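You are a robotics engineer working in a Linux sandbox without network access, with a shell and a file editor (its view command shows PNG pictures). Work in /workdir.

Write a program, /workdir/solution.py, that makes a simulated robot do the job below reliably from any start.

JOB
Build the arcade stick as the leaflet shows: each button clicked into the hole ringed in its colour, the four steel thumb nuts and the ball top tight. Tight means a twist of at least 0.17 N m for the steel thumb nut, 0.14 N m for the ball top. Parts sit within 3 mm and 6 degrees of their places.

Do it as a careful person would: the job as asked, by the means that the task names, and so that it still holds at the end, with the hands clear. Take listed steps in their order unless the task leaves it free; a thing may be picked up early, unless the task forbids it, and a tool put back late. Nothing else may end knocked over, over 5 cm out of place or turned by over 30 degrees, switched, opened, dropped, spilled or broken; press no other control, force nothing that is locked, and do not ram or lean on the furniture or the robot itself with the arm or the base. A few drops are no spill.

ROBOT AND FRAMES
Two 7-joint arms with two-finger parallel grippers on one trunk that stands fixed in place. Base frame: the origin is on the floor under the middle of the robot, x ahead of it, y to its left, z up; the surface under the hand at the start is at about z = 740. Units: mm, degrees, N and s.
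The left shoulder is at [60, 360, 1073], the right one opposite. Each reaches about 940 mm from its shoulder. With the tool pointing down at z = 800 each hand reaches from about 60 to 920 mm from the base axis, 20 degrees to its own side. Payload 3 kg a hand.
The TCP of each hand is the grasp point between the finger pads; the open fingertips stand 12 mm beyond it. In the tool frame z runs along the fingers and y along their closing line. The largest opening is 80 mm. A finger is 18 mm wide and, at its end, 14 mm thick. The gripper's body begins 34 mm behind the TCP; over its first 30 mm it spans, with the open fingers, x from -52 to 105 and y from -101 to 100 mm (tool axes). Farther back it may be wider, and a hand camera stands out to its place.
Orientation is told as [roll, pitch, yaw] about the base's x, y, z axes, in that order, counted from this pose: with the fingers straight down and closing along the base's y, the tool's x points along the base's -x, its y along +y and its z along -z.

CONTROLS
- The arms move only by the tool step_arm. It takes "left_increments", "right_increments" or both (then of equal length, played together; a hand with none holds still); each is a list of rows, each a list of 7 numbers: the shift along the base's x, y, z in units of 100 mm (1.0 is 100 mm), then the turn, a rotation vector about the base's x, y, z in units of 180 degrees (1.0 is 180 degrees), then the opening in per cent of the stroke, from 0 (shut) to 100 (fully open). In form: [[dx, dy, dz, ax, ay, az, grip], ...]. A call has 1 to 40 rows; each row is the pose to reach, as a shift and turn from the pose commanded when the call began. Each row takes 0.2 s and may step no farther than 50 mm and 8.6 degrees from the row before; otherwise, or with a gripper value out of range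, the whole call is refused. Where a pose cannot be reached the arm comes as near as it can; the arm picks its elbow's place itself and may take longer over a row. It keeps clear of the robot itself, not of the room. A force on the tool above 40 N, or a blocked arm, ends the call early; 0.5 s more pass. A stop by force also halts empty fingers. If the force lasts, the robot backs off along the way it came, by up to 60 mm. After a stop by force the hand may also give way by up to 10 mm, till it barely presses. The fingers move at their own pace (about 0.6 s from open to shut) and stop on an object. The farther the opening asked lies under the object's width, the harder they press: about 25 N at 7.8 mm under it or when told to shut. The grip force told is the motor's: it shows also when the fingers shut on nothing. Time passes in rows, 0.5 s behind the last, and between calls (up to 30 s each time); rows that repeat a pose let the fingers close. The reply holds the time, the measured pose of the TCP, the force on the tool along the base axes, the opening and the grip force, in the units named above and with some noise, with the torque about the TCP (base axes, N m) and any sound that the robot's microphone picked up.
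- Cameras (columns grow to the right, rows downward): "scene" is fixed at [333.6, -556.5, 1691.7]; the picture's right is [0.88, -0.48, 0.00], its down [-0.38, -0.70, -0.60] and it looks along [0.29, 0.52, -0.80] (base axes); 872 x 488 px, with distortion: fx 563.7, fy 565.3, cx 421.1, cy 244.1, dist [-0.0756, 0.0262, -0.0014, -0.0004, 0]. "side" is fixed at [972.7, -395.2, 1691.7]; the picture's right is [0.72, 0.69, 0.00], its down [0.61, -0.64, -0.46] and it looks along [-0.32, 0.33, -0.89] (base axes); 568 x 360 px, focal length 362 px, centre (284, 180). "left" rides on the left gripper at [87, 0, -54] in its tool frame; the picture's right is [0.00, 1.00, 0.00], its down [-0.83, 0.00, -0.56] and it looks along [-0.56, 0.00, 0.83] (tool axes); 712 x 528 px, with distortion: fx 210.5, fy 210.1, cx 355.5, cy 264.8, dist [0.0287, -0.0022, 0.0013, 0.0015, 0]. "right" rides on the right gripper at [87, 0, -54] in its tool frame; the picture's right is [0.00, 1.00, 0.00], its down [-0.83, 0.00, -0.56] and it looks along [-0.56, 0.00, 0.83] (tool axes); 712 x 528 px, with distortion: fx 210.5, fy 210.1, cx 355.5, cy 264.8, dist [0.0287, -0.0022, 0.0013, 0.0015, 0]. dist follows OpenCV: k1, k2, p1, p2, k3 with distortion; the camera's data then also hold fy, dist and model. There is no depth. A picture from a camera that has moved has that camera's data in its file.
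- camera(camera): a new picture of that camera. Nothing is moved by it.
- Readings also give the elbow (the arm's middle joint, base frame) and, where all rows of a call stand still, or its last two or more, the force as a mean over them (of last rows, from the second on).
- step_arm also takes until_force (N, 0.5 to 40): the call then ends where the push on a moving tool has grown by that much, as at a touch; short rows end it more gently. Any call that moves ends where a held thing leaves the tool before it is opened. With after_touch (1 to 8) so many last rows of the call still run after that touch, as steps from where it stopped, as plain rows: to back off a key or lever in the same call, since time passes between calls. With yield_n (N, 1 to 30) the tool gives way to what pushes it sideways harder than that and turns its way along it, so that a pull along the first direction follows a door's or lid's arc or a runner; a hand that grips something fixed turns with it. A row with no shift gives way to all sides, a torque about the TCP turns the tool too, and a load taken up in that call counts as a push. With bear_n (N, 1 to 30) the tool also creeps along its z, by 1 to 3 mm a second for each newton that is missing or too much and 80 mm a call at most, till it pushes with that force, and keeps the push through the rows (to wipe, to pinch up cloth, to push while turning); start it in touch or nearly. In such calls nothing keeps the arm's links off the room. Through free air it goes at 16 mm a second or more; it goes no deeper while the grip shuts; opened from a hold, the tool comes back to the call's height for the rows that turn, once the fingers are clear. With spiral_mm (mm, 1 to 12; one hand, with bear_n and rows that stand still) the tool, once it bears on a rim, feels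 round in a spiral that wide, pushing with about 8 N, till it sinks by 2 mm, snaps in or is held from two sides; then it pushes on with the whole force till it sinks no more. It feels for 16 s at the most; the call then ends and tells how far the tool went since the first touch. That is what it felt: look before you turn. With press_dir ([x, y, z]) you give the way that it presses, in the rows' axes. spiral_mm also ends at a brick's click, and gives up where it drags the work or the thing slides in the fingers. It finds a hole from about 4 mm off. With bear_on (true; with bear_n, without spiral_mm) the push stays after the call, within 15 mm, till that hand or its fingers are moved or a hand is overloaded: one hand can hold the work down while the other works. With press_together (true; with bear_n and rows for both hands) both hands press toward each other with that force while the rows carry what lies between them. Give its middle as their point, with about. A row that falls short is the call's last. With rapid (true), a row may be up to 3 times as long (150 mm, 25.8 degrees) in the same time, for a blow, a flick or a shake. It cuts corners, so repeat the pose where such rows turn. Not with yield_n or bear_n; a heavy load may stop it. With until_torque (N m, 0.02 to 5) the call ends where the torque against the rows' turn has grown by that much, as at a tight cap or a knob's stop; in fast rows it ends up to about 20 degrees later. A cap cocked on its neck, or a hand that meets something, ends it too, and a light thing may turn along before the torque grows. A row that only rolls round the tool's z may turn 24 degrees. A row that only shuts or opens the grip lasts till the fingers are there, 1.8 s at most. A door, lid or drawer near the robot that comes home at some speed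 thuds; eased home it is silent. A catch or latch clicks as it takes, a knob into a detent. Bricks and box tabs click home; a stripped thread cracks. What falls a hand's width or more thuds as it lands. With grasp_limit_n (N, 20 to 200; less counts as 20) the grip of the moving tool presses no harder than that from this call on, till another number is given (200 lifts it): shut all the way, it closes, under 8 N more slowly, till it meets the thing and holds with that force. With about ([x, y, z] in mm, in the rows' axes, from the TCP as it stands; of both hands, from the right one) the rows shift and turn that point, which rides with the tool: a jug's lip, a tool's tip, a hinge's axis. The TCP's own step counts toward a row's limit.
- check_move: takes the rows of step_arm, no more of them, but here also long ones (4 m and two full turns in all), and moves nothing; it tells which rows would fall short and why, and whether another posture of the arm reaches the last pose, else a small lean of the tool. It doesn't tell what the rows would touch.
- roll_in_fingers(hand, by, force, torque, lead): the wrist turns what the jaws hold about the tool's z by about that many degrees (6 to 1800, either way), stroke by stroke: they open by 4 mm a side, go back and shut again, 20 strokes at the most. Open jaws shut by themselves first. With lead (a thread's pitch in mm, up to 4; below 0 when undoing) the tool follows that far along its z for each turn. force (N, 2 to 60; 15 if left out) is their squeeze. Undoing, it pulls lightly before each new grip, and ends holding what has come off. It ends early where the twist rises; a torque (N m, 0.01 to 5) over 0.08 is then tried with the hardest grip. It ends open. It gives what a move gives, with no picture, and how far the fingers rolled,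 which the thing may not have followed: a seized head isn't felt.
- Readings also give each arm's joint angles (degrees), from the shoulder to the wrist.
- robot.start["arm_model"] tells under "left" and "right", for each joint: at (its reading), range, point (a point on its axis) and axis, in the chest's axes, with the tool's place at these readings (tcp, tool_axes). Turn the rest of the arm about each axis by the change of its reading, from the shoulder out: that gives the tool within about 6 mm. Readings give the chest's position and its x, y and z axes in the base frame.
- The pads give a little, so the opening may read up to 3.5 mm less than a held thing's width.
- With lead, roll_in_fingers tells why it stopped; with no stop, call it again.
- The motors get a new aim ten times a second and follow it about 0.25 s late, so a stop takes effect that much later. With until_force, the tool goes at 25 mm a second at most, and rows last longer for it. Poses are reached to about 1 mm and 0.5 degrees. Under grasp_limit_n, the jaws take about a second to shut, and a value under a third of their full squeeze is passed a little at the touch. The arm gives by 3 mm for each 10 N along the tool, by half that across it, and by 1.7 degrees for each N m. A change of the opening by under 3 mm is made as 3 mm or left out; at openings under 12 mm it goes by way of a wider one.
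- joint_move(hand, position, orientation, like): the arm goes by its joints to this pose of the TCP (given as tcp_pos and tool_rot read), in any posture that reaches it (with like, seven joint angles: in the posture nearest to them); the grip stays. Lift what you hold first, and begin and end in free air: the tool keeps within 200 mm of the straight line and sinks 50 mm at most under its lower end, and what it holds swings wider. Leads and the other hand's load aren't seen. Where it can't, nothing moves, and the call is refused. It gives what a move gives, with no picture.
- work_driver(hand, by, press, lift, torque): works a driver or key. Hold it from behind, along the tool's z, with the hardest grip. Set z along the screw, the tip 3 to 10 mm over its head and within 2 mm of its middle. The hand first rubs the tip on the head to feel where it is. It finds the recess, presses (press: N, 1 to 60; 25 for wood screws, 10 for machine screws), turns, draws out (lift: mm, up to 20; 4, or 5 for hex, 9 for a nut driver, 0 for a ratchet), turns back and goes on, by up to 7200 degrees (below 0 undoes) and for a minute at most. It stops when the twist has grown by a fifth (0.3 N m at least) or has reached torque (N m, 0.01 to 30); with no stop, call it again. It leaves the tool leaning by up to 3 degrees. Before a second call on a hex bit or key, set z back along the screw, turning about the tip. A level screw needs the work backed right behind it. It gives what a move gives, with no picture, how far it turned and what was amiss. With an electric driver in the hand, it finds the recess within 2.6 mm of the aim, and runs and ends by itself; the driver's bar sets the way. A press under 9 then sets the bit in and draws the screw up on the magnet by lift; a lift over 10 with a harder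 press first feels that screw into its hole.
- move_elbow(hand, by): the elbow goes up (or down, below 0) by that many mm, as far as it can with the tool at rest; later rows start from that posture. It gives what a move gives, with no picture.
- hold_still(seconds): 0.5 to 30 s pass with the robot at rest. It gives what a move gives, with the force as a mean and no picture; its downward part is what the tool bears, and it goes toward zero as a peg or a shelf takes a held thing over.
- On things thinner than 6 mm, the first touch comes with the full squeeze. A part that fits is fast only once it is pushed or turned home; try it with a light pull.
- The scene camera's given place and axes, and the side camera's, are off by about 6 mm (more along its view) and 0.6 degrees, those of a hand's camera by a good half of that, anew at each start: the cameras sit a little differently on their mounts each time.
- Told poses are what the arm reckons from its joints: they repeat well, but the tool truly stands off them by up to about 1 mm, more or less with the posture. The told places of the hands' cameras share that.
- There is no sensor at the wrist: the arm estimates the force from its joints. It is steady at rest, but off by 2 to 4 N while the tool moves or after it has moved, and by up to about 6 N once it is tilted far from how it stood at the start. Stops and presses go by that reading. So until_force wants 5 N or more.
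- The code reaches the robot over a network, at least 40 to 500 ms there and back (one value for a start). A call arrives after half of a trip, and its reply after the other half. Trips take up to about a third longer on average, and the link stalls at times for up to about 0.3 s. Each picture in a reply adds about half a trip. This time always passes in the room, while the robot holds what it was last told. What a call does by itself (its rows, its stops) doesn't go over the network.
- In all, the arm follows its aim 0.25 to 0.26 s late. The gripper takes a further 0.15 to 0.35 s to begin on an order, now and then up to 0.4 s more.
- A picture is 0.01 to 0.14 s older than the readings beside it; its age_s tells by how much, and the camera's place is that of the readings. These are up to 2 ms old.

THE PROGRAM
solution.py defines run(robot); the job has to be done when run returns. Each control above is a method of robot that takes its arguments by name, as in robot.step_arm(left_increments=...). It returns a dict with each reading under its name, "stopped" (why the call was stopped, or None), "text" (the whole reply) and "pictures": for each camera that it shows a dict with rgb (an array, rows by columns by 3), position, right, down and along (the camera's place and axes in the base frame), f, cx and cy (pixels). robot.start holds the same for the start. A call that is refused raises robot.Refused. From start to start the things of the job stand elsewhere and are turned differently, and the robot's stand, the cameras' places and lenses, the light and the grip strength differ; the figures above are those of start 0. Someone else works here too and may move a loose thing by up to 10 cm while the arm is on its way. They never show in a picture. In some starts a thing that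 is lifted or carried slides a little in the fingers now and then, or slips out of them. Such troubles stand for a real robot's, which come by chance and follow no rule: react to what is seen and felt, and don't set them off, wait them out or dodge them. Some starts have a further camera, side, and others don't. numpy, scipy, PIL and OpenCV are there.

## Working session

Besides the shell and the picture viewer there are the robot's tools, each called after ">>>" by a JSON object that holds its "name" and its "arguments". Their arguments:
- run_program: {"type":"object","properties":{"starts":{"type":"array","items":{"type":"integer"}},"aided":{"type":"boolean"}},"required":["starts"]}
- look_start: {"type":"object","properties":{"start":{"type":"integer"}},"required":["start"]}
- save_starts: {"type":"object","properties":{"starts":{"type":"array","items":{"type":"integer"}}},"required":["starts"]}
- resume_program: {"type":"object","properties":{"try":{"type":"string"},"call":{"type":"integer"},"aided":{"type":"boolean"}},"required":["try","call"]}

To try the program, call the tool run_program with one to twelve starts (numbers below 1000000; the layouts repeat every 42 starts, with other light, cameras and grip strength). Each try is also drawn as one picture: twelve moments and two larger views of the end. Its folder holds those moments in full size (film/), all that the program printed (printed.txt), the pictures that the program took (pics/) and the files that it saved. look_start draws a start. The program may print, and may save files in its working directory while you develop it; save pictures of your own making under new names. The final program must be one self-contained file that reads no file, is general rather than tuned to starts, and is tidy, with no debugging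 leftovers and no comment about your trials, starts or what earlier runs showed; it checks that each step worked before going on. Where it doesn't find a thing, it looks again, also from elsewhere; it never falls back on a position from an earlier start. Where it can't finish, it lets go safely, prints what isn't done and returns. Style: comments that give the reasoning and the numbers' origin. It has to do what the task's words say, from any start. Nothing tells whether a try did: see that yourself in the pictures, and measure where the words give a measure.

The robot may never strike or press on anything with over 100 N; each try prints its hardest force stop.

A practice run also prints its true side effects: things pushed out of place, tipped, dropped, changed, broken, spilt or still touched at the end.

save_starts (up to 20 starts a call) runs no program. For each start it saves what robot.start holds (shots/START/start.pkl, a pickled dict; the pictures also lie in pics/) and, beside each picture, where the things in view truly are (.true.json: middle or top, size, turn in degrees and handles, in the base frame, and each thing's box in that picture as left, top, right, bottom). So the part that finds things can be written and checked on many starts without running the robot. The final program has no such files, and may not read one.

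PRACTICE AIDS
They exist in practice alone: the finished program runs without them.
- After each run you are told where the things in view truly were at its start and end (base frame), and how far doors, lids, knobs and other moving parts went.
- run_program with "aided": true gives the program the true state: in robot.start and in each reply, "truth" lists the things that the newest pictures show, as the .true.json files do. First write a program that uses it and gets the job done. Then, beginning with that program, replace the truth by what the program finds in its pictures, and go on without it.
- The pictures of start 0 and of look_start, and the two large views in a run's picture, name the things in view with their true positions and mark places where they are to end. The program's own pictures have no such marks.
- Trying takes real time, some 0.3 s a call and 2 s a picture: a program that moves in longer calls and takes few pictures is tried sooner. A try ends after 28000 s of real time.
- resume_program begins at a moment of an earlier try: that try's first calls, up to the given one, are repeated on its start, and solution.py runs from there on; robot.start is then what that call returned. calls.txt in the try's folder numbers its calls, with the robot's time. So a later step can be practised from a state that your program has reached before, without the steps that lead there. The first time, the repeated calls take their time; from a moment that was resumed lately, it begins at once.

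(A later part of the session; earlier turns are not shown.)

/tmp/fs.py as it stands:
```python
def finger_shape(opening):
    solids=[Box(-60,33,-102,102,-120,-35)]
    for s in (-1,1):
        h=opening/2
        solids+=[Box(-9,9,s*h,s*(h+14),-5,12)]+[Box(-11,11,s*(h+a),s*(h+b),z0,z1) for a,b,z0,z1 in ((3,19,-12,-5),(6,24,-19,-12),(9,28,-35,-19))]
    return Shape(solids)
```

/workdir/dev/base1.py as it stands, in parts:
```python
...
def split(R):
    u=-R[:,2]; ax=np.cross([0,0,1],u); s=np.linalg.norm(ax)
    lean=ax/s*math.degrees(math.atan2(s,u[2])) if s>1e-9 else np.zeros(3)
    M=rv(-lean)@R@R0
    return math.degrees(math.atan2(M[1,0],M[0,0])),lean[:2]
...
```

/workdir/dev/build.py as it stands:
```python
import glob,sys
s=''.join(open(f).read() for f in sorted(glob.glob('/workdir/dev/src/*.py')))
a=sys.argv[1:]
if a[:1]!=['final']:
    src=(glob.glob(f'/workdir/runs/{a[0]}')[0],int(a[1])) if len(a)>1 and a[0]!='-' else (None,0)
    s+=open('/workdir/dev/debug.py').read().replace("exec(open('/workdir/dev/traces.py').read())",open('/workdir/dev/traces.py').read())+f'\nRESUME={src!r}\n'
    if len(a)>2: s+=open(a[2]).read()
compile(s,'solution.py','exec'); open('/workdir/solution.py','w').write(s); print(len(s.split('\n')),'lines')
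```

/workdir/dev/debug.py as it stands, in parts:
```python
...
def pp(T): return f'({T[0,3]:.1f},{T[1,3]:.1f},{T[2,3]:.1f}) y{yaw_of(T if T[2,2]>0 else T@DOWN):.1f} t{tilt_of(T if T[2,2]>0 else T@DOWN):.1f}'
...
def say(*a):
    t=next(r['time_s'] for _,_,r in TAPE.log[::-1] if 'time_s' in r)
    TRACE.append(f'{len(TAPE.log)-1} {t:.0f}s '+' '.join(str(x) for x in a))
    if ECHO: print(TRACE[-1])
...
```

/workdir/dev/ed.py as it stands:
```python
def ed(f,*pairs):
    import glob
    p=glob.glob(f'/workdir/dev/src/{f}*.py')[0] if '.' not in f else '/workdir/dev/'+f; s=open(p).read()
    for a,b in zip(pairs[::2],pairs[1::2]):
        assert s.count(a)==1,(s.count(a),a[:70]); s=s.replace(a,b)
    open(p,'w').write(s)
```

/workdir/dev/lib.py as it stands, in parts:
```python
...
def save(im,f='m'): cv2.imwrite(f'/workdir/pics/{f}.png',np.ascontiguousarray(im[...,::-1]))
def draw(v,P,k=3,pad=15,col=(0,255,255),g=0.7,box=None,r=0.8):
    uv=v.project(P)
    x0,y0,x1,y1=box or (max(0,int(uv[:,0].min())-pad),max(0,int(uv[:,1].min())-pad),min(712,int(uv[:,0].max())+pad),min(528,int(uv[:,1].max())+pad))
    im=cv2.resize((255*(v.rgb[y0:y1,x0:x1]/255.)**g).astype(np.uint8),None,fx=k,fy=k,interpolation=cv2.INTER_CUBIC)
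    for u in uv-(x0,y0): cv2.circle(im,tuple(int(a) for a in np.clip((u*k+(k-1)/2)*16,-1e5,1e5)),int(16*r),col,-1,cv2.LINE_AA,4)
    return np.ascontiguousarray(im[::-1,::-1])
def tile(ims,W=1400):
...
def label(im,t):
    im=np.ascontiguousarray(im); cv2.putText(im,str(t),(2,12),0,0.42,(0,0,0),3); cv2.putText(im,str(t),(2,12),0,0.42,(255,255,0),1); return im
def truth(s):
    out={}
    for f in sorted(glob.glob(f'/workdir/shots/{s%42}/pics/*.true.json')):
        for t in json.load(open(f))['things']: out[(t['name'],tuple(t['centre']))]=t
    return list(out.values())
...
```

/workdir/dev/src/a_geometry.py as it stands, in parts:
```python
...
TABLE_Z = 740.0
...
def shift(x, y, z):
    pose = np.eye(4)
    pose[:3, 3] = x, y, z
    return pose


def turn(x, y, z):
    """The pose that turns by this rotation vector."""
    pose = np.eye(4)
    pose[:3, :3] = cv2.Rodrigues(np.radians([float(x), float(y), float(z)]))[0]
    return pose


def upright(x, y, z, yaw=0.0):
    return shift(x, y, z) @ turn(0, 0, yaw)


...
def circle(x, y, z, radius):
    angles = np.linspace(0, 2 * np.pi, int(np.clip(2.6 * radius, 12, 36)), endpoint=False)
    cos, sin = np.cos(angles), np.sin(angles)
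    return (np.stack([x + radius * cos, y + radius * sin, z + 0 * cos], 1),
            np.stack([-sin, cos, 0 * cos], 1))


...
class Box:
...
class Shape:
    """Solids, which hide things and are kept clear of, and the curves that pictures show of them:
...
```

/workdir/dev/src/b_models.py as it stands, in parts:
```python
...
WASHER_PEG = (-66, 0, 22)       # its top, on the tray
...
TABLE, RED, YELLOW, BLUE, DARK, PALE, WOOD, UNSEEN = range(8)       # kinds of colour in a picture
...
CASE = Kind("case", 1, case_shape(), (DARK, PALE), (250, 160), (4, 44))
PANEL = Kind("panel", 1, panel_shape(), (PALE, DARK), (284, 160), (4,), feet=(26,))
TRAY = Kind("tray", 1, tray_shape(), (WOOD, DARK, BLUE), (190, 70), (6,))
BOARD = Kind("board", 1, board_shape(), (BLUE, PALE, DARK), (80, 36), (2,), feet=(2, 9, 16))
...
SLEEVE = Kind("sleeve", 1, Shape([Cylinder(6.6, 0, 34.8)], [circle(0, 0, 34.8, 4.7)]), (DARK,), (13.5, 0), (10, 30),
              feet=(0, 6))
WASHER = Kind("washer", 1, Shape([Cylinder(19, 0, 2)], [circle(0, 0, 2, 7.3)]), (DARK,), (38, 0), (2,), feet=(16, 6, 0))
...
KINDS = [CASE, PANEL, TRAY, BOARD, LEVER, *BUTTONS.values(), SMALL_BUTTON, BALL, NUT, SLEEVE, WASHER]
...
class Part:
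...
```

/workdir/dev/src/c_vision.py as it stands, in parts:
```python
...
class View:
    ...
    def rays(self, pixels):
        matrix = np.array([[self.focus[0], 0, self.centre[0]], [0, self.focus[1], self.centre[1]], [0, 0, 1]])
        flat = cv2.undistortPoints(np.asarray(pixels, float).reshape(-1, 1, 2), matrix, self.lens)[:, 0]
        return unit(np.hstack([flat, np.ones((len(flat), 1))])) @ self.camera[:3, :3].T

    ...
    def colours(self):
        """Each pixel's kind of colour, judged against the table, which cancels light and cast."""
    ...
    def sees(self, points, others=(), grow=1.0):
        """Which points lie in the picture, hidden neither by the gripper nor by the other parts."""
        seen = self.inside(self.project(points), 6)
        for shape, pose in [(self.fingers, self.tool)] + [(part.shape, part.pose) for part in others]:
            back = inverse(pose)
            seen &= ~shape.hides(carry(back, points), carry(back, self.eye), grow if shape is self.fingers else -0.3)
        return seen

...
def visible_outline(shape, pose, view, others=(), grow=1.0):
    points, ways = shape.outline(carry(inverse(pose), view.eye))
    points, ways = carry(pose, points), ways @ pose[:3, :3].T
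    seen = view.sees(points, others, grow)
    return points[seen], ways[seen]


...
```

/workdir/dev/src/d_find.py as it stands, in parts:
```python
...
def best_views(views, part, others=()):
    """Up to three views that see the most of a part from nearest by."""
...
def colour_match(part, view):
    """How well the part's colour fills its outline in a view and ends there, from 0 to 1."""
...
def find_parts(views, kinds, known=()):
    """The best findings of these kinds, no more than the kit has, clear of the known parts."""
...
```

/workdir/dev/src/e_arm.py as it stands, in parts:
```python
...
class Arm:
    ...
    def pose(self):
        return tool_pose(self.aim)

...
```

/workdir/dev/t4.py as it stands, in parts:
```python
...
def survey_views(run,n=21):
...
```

```bash
cd /workdir/dev; cat src/h_job.py; cat debug.py traces.py x3.py x4.py
```

```text
# ---------------------------------------------------------------- the job

@dataclasses.dataclass
class Seat:
    """A part's place, in the case's frame."""
    kind: Kind
    place: tuple
    entry: float            # height over the seat at which the part may first touch something
    yaws: tuple = ANY_YAW   # the turns that are as good
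    thread: float = 0.0     # how far over the seat a thread takes it; the pitch is 1 mm


PANEL_Z = RIM_Z + PANEL_TOP
LEVER_Z = 6.0
TIP_Z = LEVER_Z + SHAFT_TOP
HOVER = 20.0        # from this high a held part doesn't hide its place from the camera

# Where to try next when a part lands on an edge: the middle, then two rings round it.
FEELING = [(0.0, 0.0)] + [(radius * math.cos(angle), radius * math.sin(angle)) for radius, count in ((0.8, 6), (1.6, 10))
                          for angle in np.arange(count) * 2 * math.pi / count]


class Job(Bench):
    def __init__(self, robot):
        super().__init__(robot)
        self.rings = {}

    def built_part(self, kind):
        return next((part for part in self.built if part.kind is kind), None)

    def locate(self, view, arm, reach):
        """Fits the case, or the panel once that covers it, and moves all that is built with it."""
        base = self.built_part(PANEL) or self.built[0]
        screens = [part for part in self.built if part.kind not in (CASE, PANEL)]
        if arm.held:
            screens.append(Part(arm.held.kind, view.tool @ arm.held.pose))
        pose = slide(base.shape, base.pose, [view], reach, screens) if reach else base.pose
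        pose, found = fit(base.shape, pose, [view], (2, 2, 1, 0.3, 0.3, 1), 4, screens)
        if found < 0.5:
            raise Trouble(f"the {base.kind.name} is not where it was")
        moved = upright(*pose[:3, 3], yaw_of(pose)) @ inverse(base.pose)
        for part in self.built:
            part.pose = moved @ part.pose

    def seat_pose(self, seat, yaw):
        pose = self.built[0].pose @ upright(*seat.place, yaw)
        if seat.place[:2] == LEVER_HOLE and seat.kind is not LEVER:
            pose[:2, 3] = self.built_part(LEVER).pose[:2, 3]
        return pose

    def locate_shaft(self, view, arm):
        """The lever has some play in the case, so its shaft is sighted by itself."""
        lever = self.built_part(LEVER)
        screens = [part for part in self.built if part.kind not in (CASE, LEVER)]
        screens.append(Part(arm.held.kind, view.tool @ arm.held.pose))
        lever.pose, _ = fit(lever.shape, lever.pose, [view], (1.5, 1.5, 0, 0, 0, 0), 3, screens)

    def mount(self, seat):
        """Fetches a part, sets it in at its seat and checks that it is there."""
        targets = [self.seat_pose(seat, yaw) for yaw in seat.yaws]
        grasp = self.fetch(seat.kind, targets)
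        arm, yaw = grasp.arm, yaw_of(inverse(self.built[0].pose) @ grasp.target)
        if seat.kind is PANEL:
            self.fixtures.append(Part(PANEL_REST, grasp.part.pose))
        if seat.thread:     # begin with the wrist wound back as far as it goes
            yaw += YAW_PLAY - 2 - arm.twist(grasp.target @ grasp.hold)

        def tool_over(height):
            return raised(self.seat_pose(seat, yaw), height) @ inverse(arm.held.pose)

        view = self.peer(arm, tool_over(0), TRAVEL_Z if seat.kind is not PANEL else PEER_Z)
        self.check_held(arm, view)
        self.locate(view, arm, 6)
        over = tool_over(seat.entry + HOVER)
        arm.move(at_height(over, max(arm.aim[2], over[2, 3])), over, pace=15, rest=2)
        view = arm.look()
        self.check_held(arm, view)
        if seat.kind is not PANEL:
            self.locate(view, arm, 0)
        if seat.kind in (SLEEVE, WASHER, BALL):
            self.locate_shaft(view, arm)
        self.lower(arm, seat, tool_over(0))
        if seat.thread:
            self.screw(arm, seat)
        elif seat.kind.name.endswith("button"):
            self.click(arm, tool_over(0))
        self.let_go(arm, grasp.opening)
        self.built.append(Part(seat.kind, self.seat_pose(seat, yaw)))
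        self.check_seated(arm)

    def check_held(self, arm, view):
        self.feel_held(arm)
        loose = 1.5 if arm.held.kind in (PANEL, BOARD) else 0.1
        held = arm.held
        tries = [fit(held.shape, shift(*slid * view.tool[2, :3]) @ held.pose, [view.from_tool()], (0.3, 0.3, 0.7, 0, 0, 0), 2)
                 for slid in np.arange(0, -9, -1.5)]
        say('slid', np.array([score for _, score in tries]))
        pose, score = max(tries, key=lambda pair: pair[1])
        if score > tries[0][1] + 0.1:
            held.pose = pose
        self.fit_held(arm, view, (1, 0.4, 0.2, loose / 3, loose, 1 if arm.held.kind.size[1] else 0))
        if arm.held.score < 0.4:
            raise Trouble(f"the {arm.held.kind.name} has shifted in the fingers")

    def lower(self, arm, seat, home):
        """Lets the held part down to its seat, and feels round where it lands on an edge."""
        height, rest = seat.entry + 2, seat.thread + (2 if seat.kind.name.endswith("button") else 0)
        if seat.kind is WASHER:
            rest = 4
        for x, y in FEELING:
            tool = home @ shift(x, y, 0)
            arm.settle(raised(tool, height))
            arm.touch(raised(tool, rest - 3 if seat.kind is not WASHER else rest), pace=1 if height - rest < 15 else 2)
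            height = arm.told()[2, 3] - home[2, 3]
            if height < rest + 1.3:
                return
            height += 2
            arm.move(raised(tool, height))
        raise Trouble(f"the {seat.kind.name} does not go in")

    def click(self, arm, home):
        arm.touch(at_height(arm.pose, home[2, 3] - 10), force=18, pace=1.5)
        if "snap" not in arm.reply["text"]:
            raise Trouble("no click was heard")

    def screw(self, arm, seat):
        start = arm.told() @ arm.held.pose
        back, sunk = inverse(arm.held.pose), 0.0
        travel = start[2, 3] - self.seat_pose(seat, 0)[2, 3]
        for stroke in range(10):
            def aim(angle, depth):
                return arm.aim_for(raised(start @ turn(0, 0, -angle), -min(depth, travel)) @ back)
            if stroke:
                arm.play([(arm.aim, arm.held_width + 7)] * 3 + [(aim(23 * k, sunk), arm.held_width + 7) for k in range(12, -1, -1)])
                arm.grip(0)
            arm.play([(aim(23 * k, sunk + 23 * k / 360), 0) for k in range(1, 14)])
            sunk += 299 / 360

    def check_seated(self, arm):
        part = self.built[-1]
        view = self.peer(arm, arm.pose, PEER_Z + 10)
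        self.locate(view, arm, 4)

    def read_rings(self):
        """Which colour rings which big hole; the kit has two buttons of each."""
        arm, panel = self.at_work, self.built_part(PANEL)
        view = self.look_from(arm, *carry(panel.pose, [40, 0, 0])[:2] + [60, 0], 130, 0)
        self.locate(view, arm, 4)
        seen = [view.colours_at(carry(panel.pose, circle(x, y, PANEL_TOP, 16.5)[0])) for x, y in BIG_HOLES]
        colours = 2 * list(BUTTONS)
        _, picks = linear_sum_assignment([[-np.mean(ring == colour) for colour in colours] for ring in seen])
        self.rings = {hole: BUTTONS[colours[pick]] for hole, pick in zip(BIG_HOLES, picks)}

    def recover(self):
        arm = self.at_work
        if arm.held:
            spot = self.free_spot(arm.held)
            rest = upright(*spot, TABLE_Z, yaw_of(arm.pose @ arm.held.pose))
            self.put_down(arm, rest @ inverse(arm.held.pose), arm.held_width + 10)
        else:
            arm.grip(min(80, max(arm.opening, float(arm.read("grip_width")) + 8)))
        self.search()

    def insist(self, seat):
        for _ in range(3):
            try:
                return self.mount(seat)
            except Trouble as trouble:
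                print(f"{seat.kind.name}: {trouble}; trying again")
                self.recover()
        raise Trouble(f"the {seat.kind.name} could not be set in")

    def build(self):
        self.survey()
        self.insist(Seat(BOARD, (45, -5, 14), 6, (0,)))
        self.insist(Seat(LEVER, (*LEVER_HOLE, LEVER_Z), 10, (0, 90, 180, 270)))
        self.insist(Seat(PANEL, (0, 0, RIM_Z), STUD_TOP - RIM_Z, (0,)))
        self.read_rings()
        for stud in STUDS:
            self.insist(Seat(NUT, (*stud, PANEL_Z), STUD_TOP - PANEL_Z, thread=6.1))
        for hole in BIG_HOLES + SMALL_HOLES:
            self.insist(Seat(self.rings.get(hole, SMALL_BUTTON), (*hole, PANEL_Z - 22.6), 22))
        self.insist(Seat(SLEEVE, (*LEVER_HOLE, 43.6), TIP_Z - 43.6))
        self.insist(Seat(WASHER, (*LEVER_HOLE, PANEL_Z), TIP_Z - PANEL_Z))
        self.insist(Seat(BALL, (*LEVER_HOLE, TIP_Z - 8), 8, thread=5.6))


def run(robot):
    job = Job(robot)
    try:
        job.build()
    except Trouble as trouble:
        print(f"Not done: {trouble}")
    job.park(job.at_work)


# ================= DEBUG (dev only)
import pickle, sys, time, traceback, os
np.set_printoptions(precision=2,suppress=True,linewidth=220)
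def pp(T): return f'({T[0,3]:.1f},{T[1,3]:.1f},{T[2,3]:.1f}) y{yaw_of(T if T[2,2]>0 else T@DOWN):.1f} t{tilt_of(T if T[2,2]>0 else T@DOWN):.1f}'
class Done(Exception): pass
class Tape:
    """logs the calls; the first ones may be answered from an earlier run's log"""
    def __init__(s,robot,src=None,upto=0):
        s.r=robot; s.src=src; s.upto=upto; s.Refused=robot.Refused if robot else RuntimeError
        s.old=pickle.load(open(src+'/log.pkl','rb')) if src else None
        s.start=s.fill(0) if src else robot.start
        s.log=[('start',{},s.old[0][2] if src else s.strip(s.start,0))]
    def strip(s,r,n):
        r=dict(r); r['pictures']={k:{**{a:b for a,b in p.items() if a!='rgb'},'file':f'{os.getcwd()}/pics/{n:03d}_{k}.png'} for k,p in r.get('pictures',{}).items()}; return r
    def fill(s,n):
        r=dict(s.old[n][2]); r['pictures']={k:{**p,'rgb':s.load(n,p) if n else None} for k,p in r['pictures'].items()}; return r
    def load(s,n,p):
        import glob
        d=os.path.dirname(p['file']); mine=[i for i,(a,_,r) in enumerate(s.old) if a=='camera' and os.path.dirname(next(iter(r['pictures'].values()))['file'])==d]
        fs=sorted(glob.glob(d+'/*.png'),key=lambda f:int(os.path.basename(f).split('_')[0]))
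        return cv2.imread(fs[len(fs)-len(mine)+mine.index(n)])[...,::-1]
    def __getattr__(s,name):
        def g(**k):
            n=len(s.log)
            if s.src and n<=s.upto:
                if n>=len(s.old): raise Done('end of tape')
                if s.old[n][0]!=name: raise Done(f'tape differs at {n}: {s.old[n][0]} vs {name}')
                s.log.append(s.old[n]); return s.fill(n)
            if s.r is None: raise Done('end')
            r=getattr(s.r,name)(**k); s.log.append((name,k,s.strip(r,n)))
            if r.get('stopped') and 'until_force' not in k and 'until_torque' not in k: say('STOP',name,r['stopped'])
            return r
        return g
TAPE=None; TRACE=[]
def say(*a):
    t=next(r['time_s'] for _,_,r in TAPE.log[::-1] if 'time_s' in r)
    TRACE.append(f'{len(TAPE.log)-1} {t:.0f}s '+' '.join(str(x) for x in a))
    if ECHO: print(TRACE[-1])
ECHO=False
def trace(owner,name,show):
    if not hasattr(owner,name): return
    f=getattr(owner,name)
    def g(*a,**k):
        try: r=f(*a,**k)
        except Trouble as e: say(name,'TROUBLE',e); raise
        try:
            t=show(r,*a,**k)
            if t: say(name,t)
        except Exception as e: say(name,'trace error',repr(e))
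        return r
    setattr(owner,name,g)
exec(open('/workdir/dev/traces.py').read())
_run=run
def run(robot,src=None,upto=0):
    global TAPE
    TAPE=Tape(robot,src or RESUME[0],upto or RESUME[1]); t0=time.time()
    try: _run(TAPE)
    except Done as e: say('DONE',e)
    except Exception: print(traceback.format_exc()[-200:]); say(traceback.format_exc())
    finally:
        if robot:
            pickle.dump(TAPE.log,open('log.pkl','wb')); open('trace.txt','w').write('\n'.join(TRACE)+'\n')
            print('calls',len(TAPE.log),'real',round(time.time()-t0),'cpu',round(time.process_time()))
trace(Bench,'survey',lambda r,s:'case '+pp(s.built[0].pose)+' mounts '+' '.join(str(a.mount[:3,3])+str(rotvec_of(a.mount@inverse(a.told_mount))) for a in s.arms))
trace(Bench,'take_stock',lambda r,s,*a:'; '.join(f'{p.kind.name[:6]} {p.pose[0,3]:.0f},{p.pose[1,3]:.0f} {p.score:.2f}' for p in s.loose)+' MISSING '+str([k.name for k in KINDS if k.count>sum(p.kind is k for p in s.loose+s.built+s.fixtures)]))
trace(Bench,'best_grasp',lambda g,s,parts,targets=None,ignored=():f'{parts[0].kind.name} mounting={bool(targets)} '+(f'{g.arm.name} cost {g.cost:.1f} w{g.width:.1f} at {pp(g.part.pose@g.hold)} to {pp(g.target@g.hold)}' if g else 'none'))
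trace(Bench,'follow',lambda r,s,p,v,reach:pp(p.pose)+f' {LAST[0].score:.2f} {r}')
LAST=[None]
_ex=examine
def examine(*a,**k):
    LAST[0]=_ex(*a,**k); return LAST[0]
trace(Bench,'fit_held',lambda r,s,a,*x,**k:f'{a.held.pose[:3,3]} {rotvec_of(a.held.pose@DOWN)} {a.held.score:.2f} w{a.read("grip_width")} f{a.read("finger_force")}')
trace(Job,'locate',lambda r,s,*a,**k:pp(s.built[0].pose))
trace(Job,'locate_shaft',lambda r,s,*a,**k:str(carry(inverse(s.built[0].pose),s.built_part(LEVER).pose[:3,3])))
trace(Arm,'touch',lambda r,a,*x,**k:f'left {r:.1f} {pp(a.told())} F{a.read("contact_force")} {"stop" if a.reply["stopped"] else ""} '+' '.join(l for l in a.reply['text'].split('\n') if 'heard' in l))
for _n in ('mount','lower','click','screw','put_down','pick'): trace(Job if hasattr(Job,_n) and _n in Job.__dict__ else Bench,_n,lambda r,*a,**k:'ok')
trace(Job,'read_rings',lambda r,s:str([k.name[:3] for k in s.rings.values()]))
trace(Arm,'can_follow',lambda r,a,p:'' if r else 'NO '+TAPE.log[-1][2]['text'][:120])
trace(Arm,'lift_elbow',lambda r,a:str(a.read('joint angles').round()) if TAPE.log[-1][0]=='move_elbow' else '')

def _run(robot):
    job = Job(robot)
    try:
        job.survey(); job.mount(Seat(BOARD, (45, -5, 14), 6, (0,)))
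    except Trouble as trouble:
        print(f"Not done: {trouble}")

def _run(robot):
    robot=robot.r
    st=dict(robot.start); st['pictures']={h:robot.camera(camera=h)['pictures'][h] for h in ('left','right')}
    class R:
        start=st
        def __getattr__(s,n): return getattr(robot,n)
    r,l=Arm(R(),'right'),Arm(R(),'left'); r.opening=0
    print(pp(r.pose),pp(l.pose))
    T=upright(354,190,752+12,-90)@DOWN
    for lean in (-20,):
        T=upright(354,190,746,-90)@turn(0,lean,0)@shift(0,0,13)@DOWN
        ok=l.can_follow([raised(T,120),T]); print(lean,ok,pp(T),T[:3,2],T[:3,0])
        if ok: break
    l.move(raised(T,120),raised(T,10),opening=0,rest=2)
    l.touch(raised(T,-12),force=6); print(l.reply['stopped'])
    l.play([(l.aim,0)]*10,bear_n=22,bear_on=True);  print('press',l.read('tcp_pos'),l.read('contact_force'))
    r.grip(46); r.move(raised(r.pose,25),pace=8)
    T=upright(365,-27,758,92)@turn(0,-15,0)@shift(0,0,13)@DOWN
    r.move(raised(T,20),opening=0,rest=3); robot.camera(camera='right')
    for d in (0,2,4,6,9,12,15,18,20):
        r.play([(a,0) for a in r.rows_to([raised(T,-d)],1.5)]*1+[(r.aim_for(raised(T,-d)),0)]*2); print(d,r.read('tcp_pos'),r.read('contact_force'),r.reply['stopped'])
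    robot.camera(camera='right'); r.move(raised(T,25),opening=50,pace=3,rest=3); robot.camera(camera='right')
```

```bash
cd /workdir/dev; python3 - <<'E'
from ed import ed
ed('b','Box(10, 22, 1, 17, 1.7, 11.7)','Box(10, 22, 2, 17, 1.7, 11.7)',
 'return Shape(solids, [circle(-33, 0, 1.7, 1.9), circle(33, 0, 1.7, 2.9)])','return Shape(solids, [circle(-33, 0, 1.7, 1.9), circle(33, 0, 1.7, 2.9)], drawn=solids[:1])')
ed('d','''    for group in ([CASE], [PANEL], KINDS[2:]):      # the two big ones first: they hide others
        screens = [part for part in parts if part.kind in (CASE, PANEL)]''','''    for group in ([CASE], [PANEL], [TRAY, BOARD], KINDS[4:]):       # first those that hide others
        screens = [part for part in parts if part.kind in (CASE, PANEL, BOARD)]''')
E
cat replay.py t4.py lib.py | head -120; ls /workdir/runs | tail -30
```

```text
"""from replay import *; J=replay('027_start0',upto) -> Job object at that call (offline)"""
import sys,glob
sys.path.insert(0,'/workdir/dev')
from lib import *
import lib
_g=lib.__dict__
exec(compile(open('/workdir/dev/debug.py').read(),'debug','exec'),_g)
_g['RESUME']=(None,0)
JOBS=[]; VIEWS={}
_init=Job.__init__
def _i(s,*a): _init(s,*a); JOBS.append(s)
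Job.__init__=_i
_look=Arm.look
def _l(s):
    v=_look(s); VIEWS[len(_g['TAPE'].log)-1]=v; return v
Arm.look=_l
def replay(run,upto=10**6,echo=False):
    _g['ECHO']=echo; _g['TRACE'].clear(); VIEWS.clear()
    _g['run'](None,glob.glob('/workdir/runs/'+run)[0],upto); return JOBS[-1]
def trace_lines(): return _g['TRACE']
Tape=_g['Tape']
from replay import *
def all_views(run):
    """views of a logged run, by call number, uncalibrated"""
    d=glob.glob('/workdir/runs/'+run)[0]; tape=Tape(None,d,10**6); st=tape.old[0][2]; V={}; tint={}; last=st
    M={h:inverse(told_tool(st,h))@camera_pose(st['pictures'][h]) for h in ('left','right')}
    for i,(n,k,r) in enumerate(tape.old):
        if 'left_tcp_pos' in r: last=r
        if n=='camera' and k['camera'] in M:
            yield i,k['camera'],(lambda i=i,h=k['camera'],last=last:(lambda pic:View(pic,camera_pose(pic)@inverse(M[h]),M[h],last[h+'_grip_width'],tint.get(h)))(tape.fill(i)['pictures'][h])),tint
def survey_views(run,n=21):
    if run.startswith('025'): V,M=loadviews(glob.glob('/workdir/runs/'+run)[0])
    else:
        V=[]
        for i,h,f,tint in itertools.islice(all_views(run),n if run>'033' else 18):
            v=f(); tint[h]=v.table_tint; v.hand=h; v.call=i; V.append(v)
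    case=find_parts([v for v in V if v.hand=='right'][:6],[CASE])[0]
    for h in ('left','right'): calibrate([v for v in V if v.hand==h][::-1],case.pose)
    return V,examine(CASE,case.pose,V)
if __name__=='__main__':
  ims=[]
  for run in sys.argv[1:]:
    s=int(run.split('start')[1]); V,case=survey_views(run); t=[t for t in truth(s) if t['name']=='encoder board'][0]
    t0=time.time(); plan=Plan(V); F=sorted([examine(BOARD,p,V,7,[case]) for p in guesses(BOARD,plan,[case])],key=lambda p:-p.score)
    print(run,t['centre'],t['yaw'],t['tilt'],f'{time.time()-t0:.1f}s')
    for p in F[:2]: print('   ',pp(p.pose@shift(0,0,6)),round(p.score,2))
    for v in best_views(V,F[0],[case])[:2]: ims.append(label(draw(v,visible_outline(BOARD.shape,F[0].pose,v)[0],k=3,pad=8),run))
  save(tile(ims))
"""dev helper: executes the source modules in one namespace"""
import glob,pickle,sys,time,json
for _f in sorted(glob.glob('/workdir/dev/src/*.py')): exec(compile(open(_f).read(),_f,'exec'))
if 'finger_shape' not in globals(): exec(open('/tmp/fs.py').read())
np.set_printoptions(precision=2,suppress=True,linewidth=200)
def told_tool(r,h):
    T=shift(*r[h+'_tcp_pos']); T[:3,:3]=Rotation.from_euler('xyz',r[h+'_tool_rot'],degrees=True).as_matrix()@np.diag([-1.,1,-1]); return T
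def loadviews(d,by='tool'):
    log=pickle.load(open(d+'/log.pkl','rb')); V=[]; st=log[0][2]; tint={}
    M={h:inverse(told_tool(st,h))@camera_pose(st['pictures'][h]) for h in ('left','right')}
    for i,(n,k,r) in enumerate(log):
        if 'left_tcp_pos' in r: last=r
        if n=='camera':
            h=k['camera']; pic=r['pictures'][h]
            v=View(pic,told_tool(last,h) if by=='tool' else camera_pose(pic)@inverse(M[h]),M[h],last[h+'_grip_width'],tint.get(h)); tint[h]=v.table_tint; v.hand=h; v.pic=pic; v.call=i; V.append(v)
    return V,M
def save(im,f='m'): cv2.imwrite(f'/workdir/pics/{f}.png',np.ascontiguousarray(im[...,::-1]))
def draw(v,P,k=3,pad=15,col=(0,255,255),g=0.7,box=None,r=0.8):
    uv=v.project(P)
    x0,y0,x1,y1=box or (max(0,int(uv[:,0].min())-pad),max(0,int(uv[:,1].min())-pad),min(712,int(uv[:,0].max())+pad),min(528,int(uv[:,1].max())+pad))
    im=cv2.resize((255*(v.rgb[y0:y1,x0:x1]/255.)**g).astype(np.uint8),None,fx=k,fy=k,interpolation=cv2.INTER_CUBIC)
    for u in uv-(x0,y0): cv2.circle(im,tuple(int(a) for a in np.clip((u*k+(k-1)/2)*16,-1e5,1e5)),int(16*r),col,-1,cv2.LINE_AA,4)
    return np.ascontiguousarray(im[::-1,::-1])
def tile(ims,W=1400):
    rows=[[]];x=0
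    for im in ims:
        im=im[:,:W]
        if x+im.shape[1]>W: rows.append([]);x=0
        rows[-1].append(im);x+=im.shape[1]+2
    out=[]
    for r in rows:
        H=max(i.shape[0] for i in r); o=np.zeros((H+2,W,3),np.uint8);x=0
        for i in r: o[:i.shape[0],x:x+i.shape[1]]=i; x+=i.shape[1]+2
        out.append(o)
    return np.vstack(out)
def label(im,t):
    im=np.ascontiguousarray(im); cv2.putText(im,str(t),(2,12),0,0.42,(0,0,0),3); cv2.putText(im,str(t),(2,12),0,0.42,(255,255,0),1); return im
def truth(s):
    out={}
    for f in sorted(glob.glob(f'/workdir/shots/{s%42}/pics/*.true.json')):
        for t in json.load(open(f))['things']: out[(t['name'],tuple(t['centre']))]=t
    return list(out.values())
def pp(T): return f'({T[0,3]:.1f},{T[1,3]:.1f},{T[2,3]:.1f}) yaw {yaw_of(T):.1f} tilt {tilt_of(T):.1f}'
PAL=np.array([(200,190,150),(255,0,0),(255,255,0),(0,60,255),(0,0,0),(255,255,255),(160,90,20),(120,0,120)],np.uint8)
025_start12
025_start13
025_start4
025_start41
025_start5
025_start7
025_start9
027_start0
028_start0
028_start5
029_start0
030_start0
031_start0
032_start0
033_start0
033_start41
033_start5
033_start7
034_start1
034_start13
034_start18
034_start20
034_start4
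034_start41
034_start5
034_start7
035_start7
036_start7
037_start7
038_start7
```

```bash
cd /workdir/dev; cat > t14.py <<'E'
from t4 import *
ims=[]
for run in sys.argv[1:]:
    s=int(run.split('start')[1]); V,case=survey_views(run); T={t['name']:t for t in truth(s)}
    t0=time.time(); P=find_parts(V,KINDS[1:],[case]); 
    print(run,f'{time.time()-t0:.1f}s',[k.name for k in KINDS if k.count>sum(p.kind is k for p in P+[case])])
    for p in P:
        if p.kind in (BOARD,WASHER,SLEEVE,TRAY): print('   ',p.kind.name,pp(p.pose),round(p.score,2))
    for n,t in T.items():
        if 'washer' in n or 'board' in n: print('   T',n,t['centre'],t['yaw'],t.get('tilt'))
    w=[t for n,t in T.items() if 'washer' in n][0]; W=Part(WASHER,upright(*w['centre']))
    for v in best_views(V,W,[case])[:2]: ims.append(label(draw(v,visible_outline(WASHER.shape,W.pose,v)[0],k=3,pad=25),run))
save(tile(ims))
E
python3 t14.py 034_start4 034_start18 034_start20 034_start41 034_start13 034_start7
```

```text
034_start4 21.0s ['white button', 'washer']
    board (746.5,-72.3,750.6) yaw -158.2 tilt 22.2 0.88
    tray (751.9,17.0,740.1) yaw 82.9 tilt 0.0 0.58
    sleeve (513.1,-171.8,740.0) yaw 0.0 tilt 0.0 0.77
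   T encoder board [747.0, -74.0, 756.0] -159.0 22
   T dust washer [745.0, -50.0, 760.0] -98.0 18
034_start18 21.3s []
    board (800.7,-43.4,744.6) yaw 145.0 tilt 7.0 0.93
    tray (810.0,63.6,739.9) yaw 88.2 tilt 0.1 0.43
    sleeve (706.8,269.0,740.5) yaw 0.0 tilt 0.0 0.93
    washer (810.1,-0.7,758.4) yaw -0.5 tilt 20.7 0.65
   T encoder board [801.0, -44.0, 750.0] 145.0 7
   T dust washer [811.0, -1.0, 760.0] -84.0 20
034_start20 20.0s ['white button']
    board (784.6,-243.0,744.6) yaw 174.4 tilt 10.9 0.93
    tray (800.7,-139.2,739.4) yaw 87.5 tilt 0.1 0.66
    sleeve (722.3,-495.9,740.0) yaw -0.0 tilt 0.0 0.72
    washer (796.9,-207.2,760.0) yaw 1.6 tilt 20.3 0.65
   T encoder board [786.0, -244.0, 750.0] 174.0 11
   T dust washer [798.0, -207.0, 760.0] -89.0 19
034_start41 21.2s []
    board (719.6,-134.8,746.2) yaw -90.4 tilt 0.9 0.84
    tray (748.0,-55.7,739.9) yaw 89.9 tilt 0.0 0.6
    sleeve (608.8,-259.0,740.1) yaw 0.0 tilt 0.0 0.67
    washer (750.2,-121.4,756.3) yaw -0.0 tilt 1.0 0.45
   T encoder board [720.0, -136.0, 752.0] -91.0 0
   T dust washer [750.0, -122.0, 757.0] -90.0 0
034_start13 22.3s []
    board (739.3,-127.6,757.2) yaw -69.3 tilt 3.7 0.71
    tray (735.4,-19.1,740.0) yaw 94.1 tilt 0.1 0.69
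    sleeve (705.8,105.1,740.6) yaw 0.0 tilt 0.0 0.86
    washer (740.9,-85.4,757.2) yaw -0.0 tilt 2.9 0.65
   T encoder board [739.0, -128.0, 764.0] -70.0 4
   T dust washer [741.0, -87.0, 758.0] -88.0 4
034_start7 20.6s ['board', 'white button']
    tray (734.2,-164.7,739.8) yaw 89.3 tilt 0.1 0.65
    sleeve (776.2,-420.6,739.8) yaw -0.0 tilt 0.0 0.8
    washer (733.3,-231.6,757.7) yaw -0.0 tilt 1.8 0.53
   T encoder board [744.0, -265.0, 762.0] -88.0 2
   T dust washer [734.0, -230.0, 758.0] -90.0 1
```

View /workdir/pics/m.png

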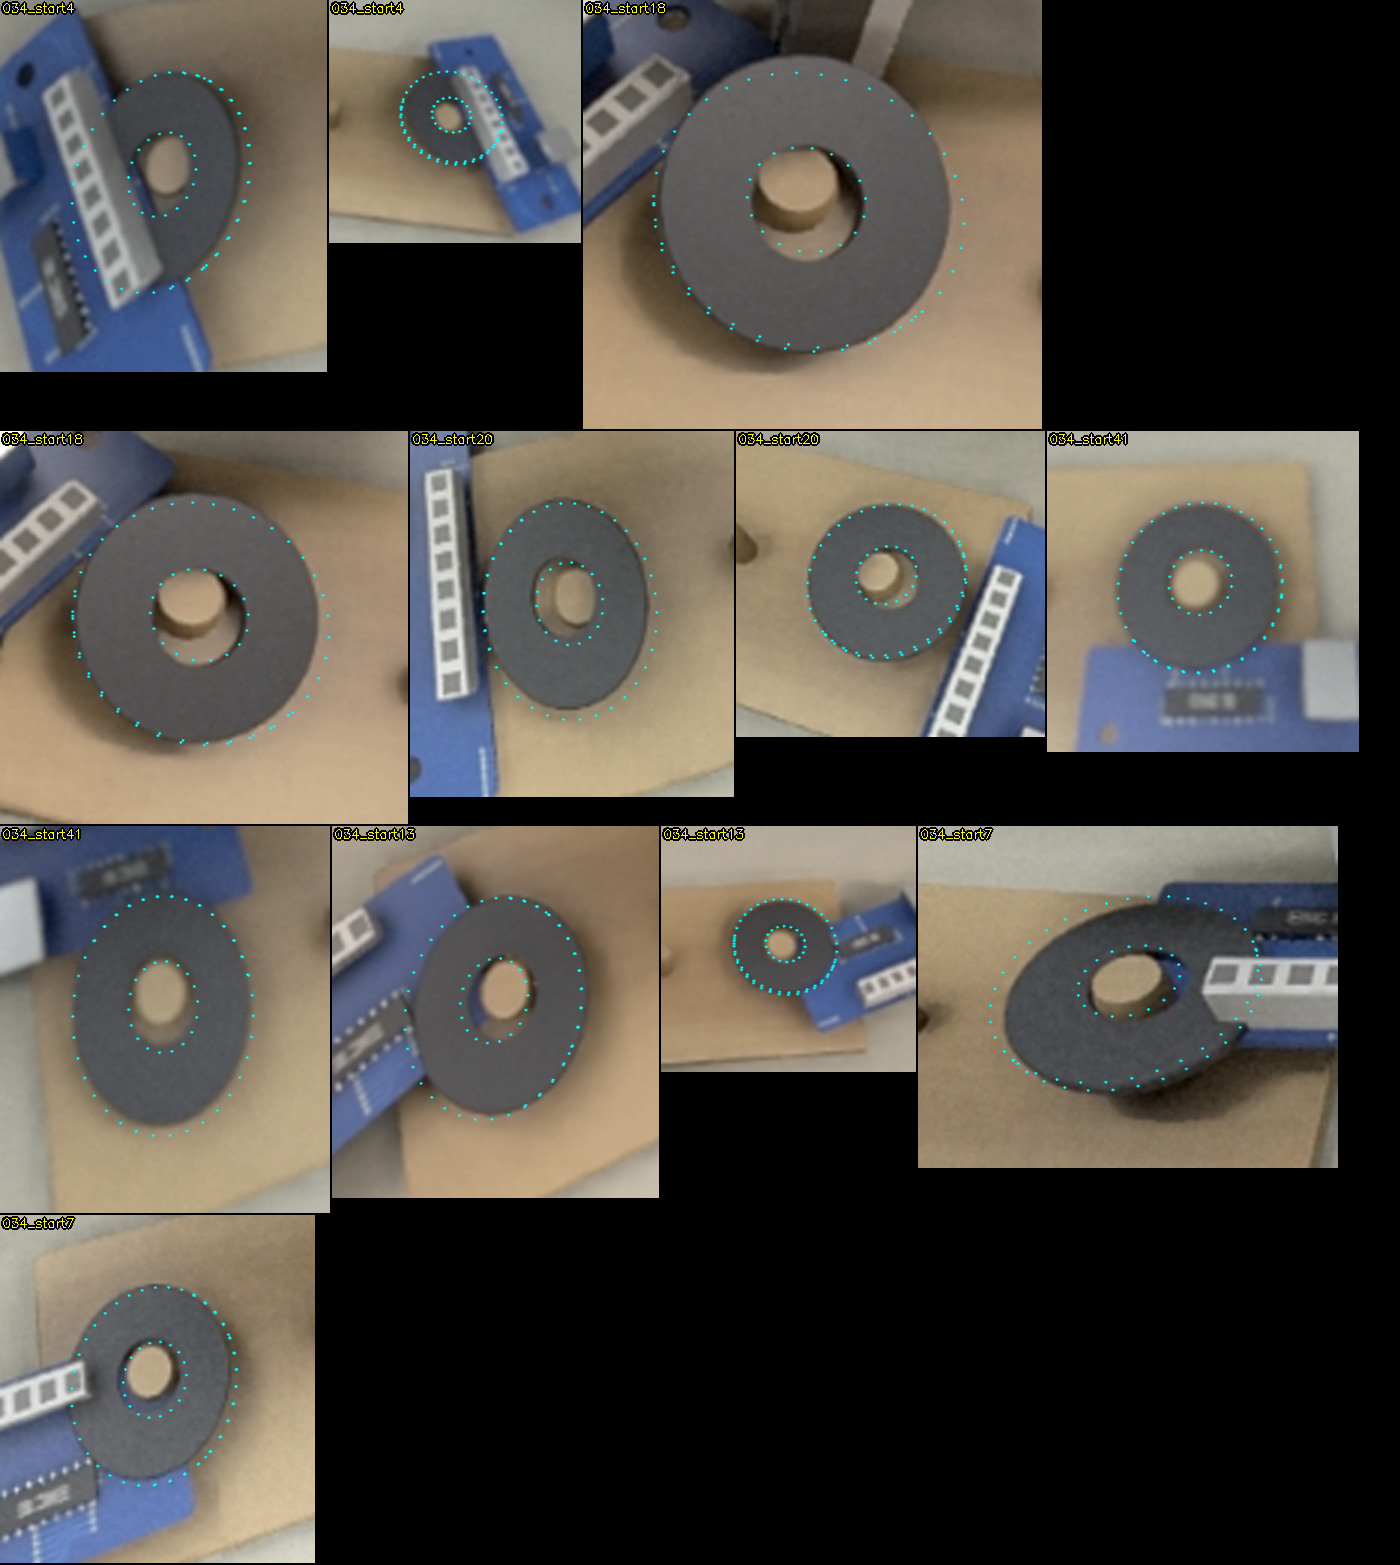

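```bash
cd /workdir/dev; python3 - <<'E'
from ed import ed
ed('d','''def colour_match(part, view):''','''def colour_match(part, view, others):''',
'''    body = view.colours[(cv2.dilate(outside, np.ones((3, 3))) == 0) & (view.colours != UNSEEN)]
    away = cv2.distanceTransform(outside, cv2.DIST_L2, 3)
    around = view.colours[(away > 2) & (away < 5) & (view.colours != UNSEEN)]
    if len(body) < 12 or len(around) < 12:
        return 0.0
''','''    away, depth = cv2.distanceTransform(outside, cv2.DIST_L2, 3), np.linalg.norm(part.pose[:3, 3] - view.eye)

    def colours_in(mask):
        rows, columns = (indices[::1 + mask.sum() // 1000] for indices in np.nonzero(mask))
        if others and len(rows):
            seen = view.sees(view.eye + depth * view.rays(np.stack([columns, rows], 1)), others)
            rows, columns = rows[seen], columns[seen]
        return view.colours[rows, columns]

    body = colours_in((cv2.dilate(outside, np.ones((3, 3))) == 0) & (view.colours != UNSEEN))
    around = colours_in((away > 2) & (away < 5) & (view.colours != UNSEEN))
    if len(body) < 12 or len(around) < 12:
        return 0.0
''',
'colours = [colour_match(part, view) for view in views]','colours = [colour_match(part, view, others) for view in views]',
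'''    for foot in kind.feet:
        levels''','''    if kind is WASHER:      # on its peg it may hang at a slant, and half under the board
        for tray, yaw in itertools.product([part for part in known if part.kind is TRAY], range(0, 360, 90)):
            yield tray.pose @ upright(*WASHER_PEG, yaw) @ shift(0, 0, -4) @ turn(15, 0, 0)
    for foot in kind.feet:
        levels''',
'def guesses(kind, plan, screens):','def guesses(kind, plan, known):',
'for part in screens if part.kind is CASE), math.inf)','for part in known if part.kind is CASE), math.inf)',
'Part(kind, upright(x, y, TABLE_Z + 12)), screens)','Part(kind, upright(x, y, TABLE_Z + 12)), known)',
'for pose in guesses(kind, plan, screens)','for pose in guesses(kind, plan, parts)')
ed('h',"        say('slid', np.array([score for _, score in tries]))\n",'')
E
python3 t14.py 034_start4 034_start18 034_start7
```

```text
034_start4 23.0s ['white button']
    board (746.5,-72.3,750.6) yaw -158.2 tilt 22.2 0.88
    tray (751.9,17.0,740.1) yaw 82.9 tilt 0.0 0.57
    sleeve (513.1,-171.8,740.0) yaw 0.0 tilt 0.0 0.77
    washer (744.5,-50.4,759.5) yaw 85.2 tilt 15.5 0.56
   T encoder board [747.0, -74.0, 756.0] -159.0 22
   T dust washer [745.0, -50.0, 760.0] -98.0 18
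034_start18 24.2s []
    board (800.7,-43.4,744.6) yaw 145.0 tilt 7.0 0.93
    tray (810.0,63.6,739.9) yaw 88.2 tilt 0.1 0.43
    sleeve (706.8,269.0,740.5) yaw 0.0 tilt 0.0 0.93
    washer (810.2,-0.7,758.4) yaw -7.1 tilt 20.7 0.67
   T encoder board [801.0, -44.0, 750.0] 145.0 7
   T dust washer [811.0, -1.0, 760.0] -84.0 20
034_start7 22.1s ['board', 'white button']
    tray (734.2,-164.7,739.8) yaw 89.3 tilt 0.1 0.66
    sleeve (776.2,-420.6,739.8) yaw -0.0 tilt 0.0 0.8
    washer (734.1,-230.9,756.8) yaw -90.2 tilt 0.6 0.73
   T encoder board [744.0, -265.0, 762.0] -88.0 2
   T dust washer [734.0, -230.0, 758.0] -90.0 1
```

```bash
cd /workdir/dev; python3 build.py
```

```text
1696 lines
```

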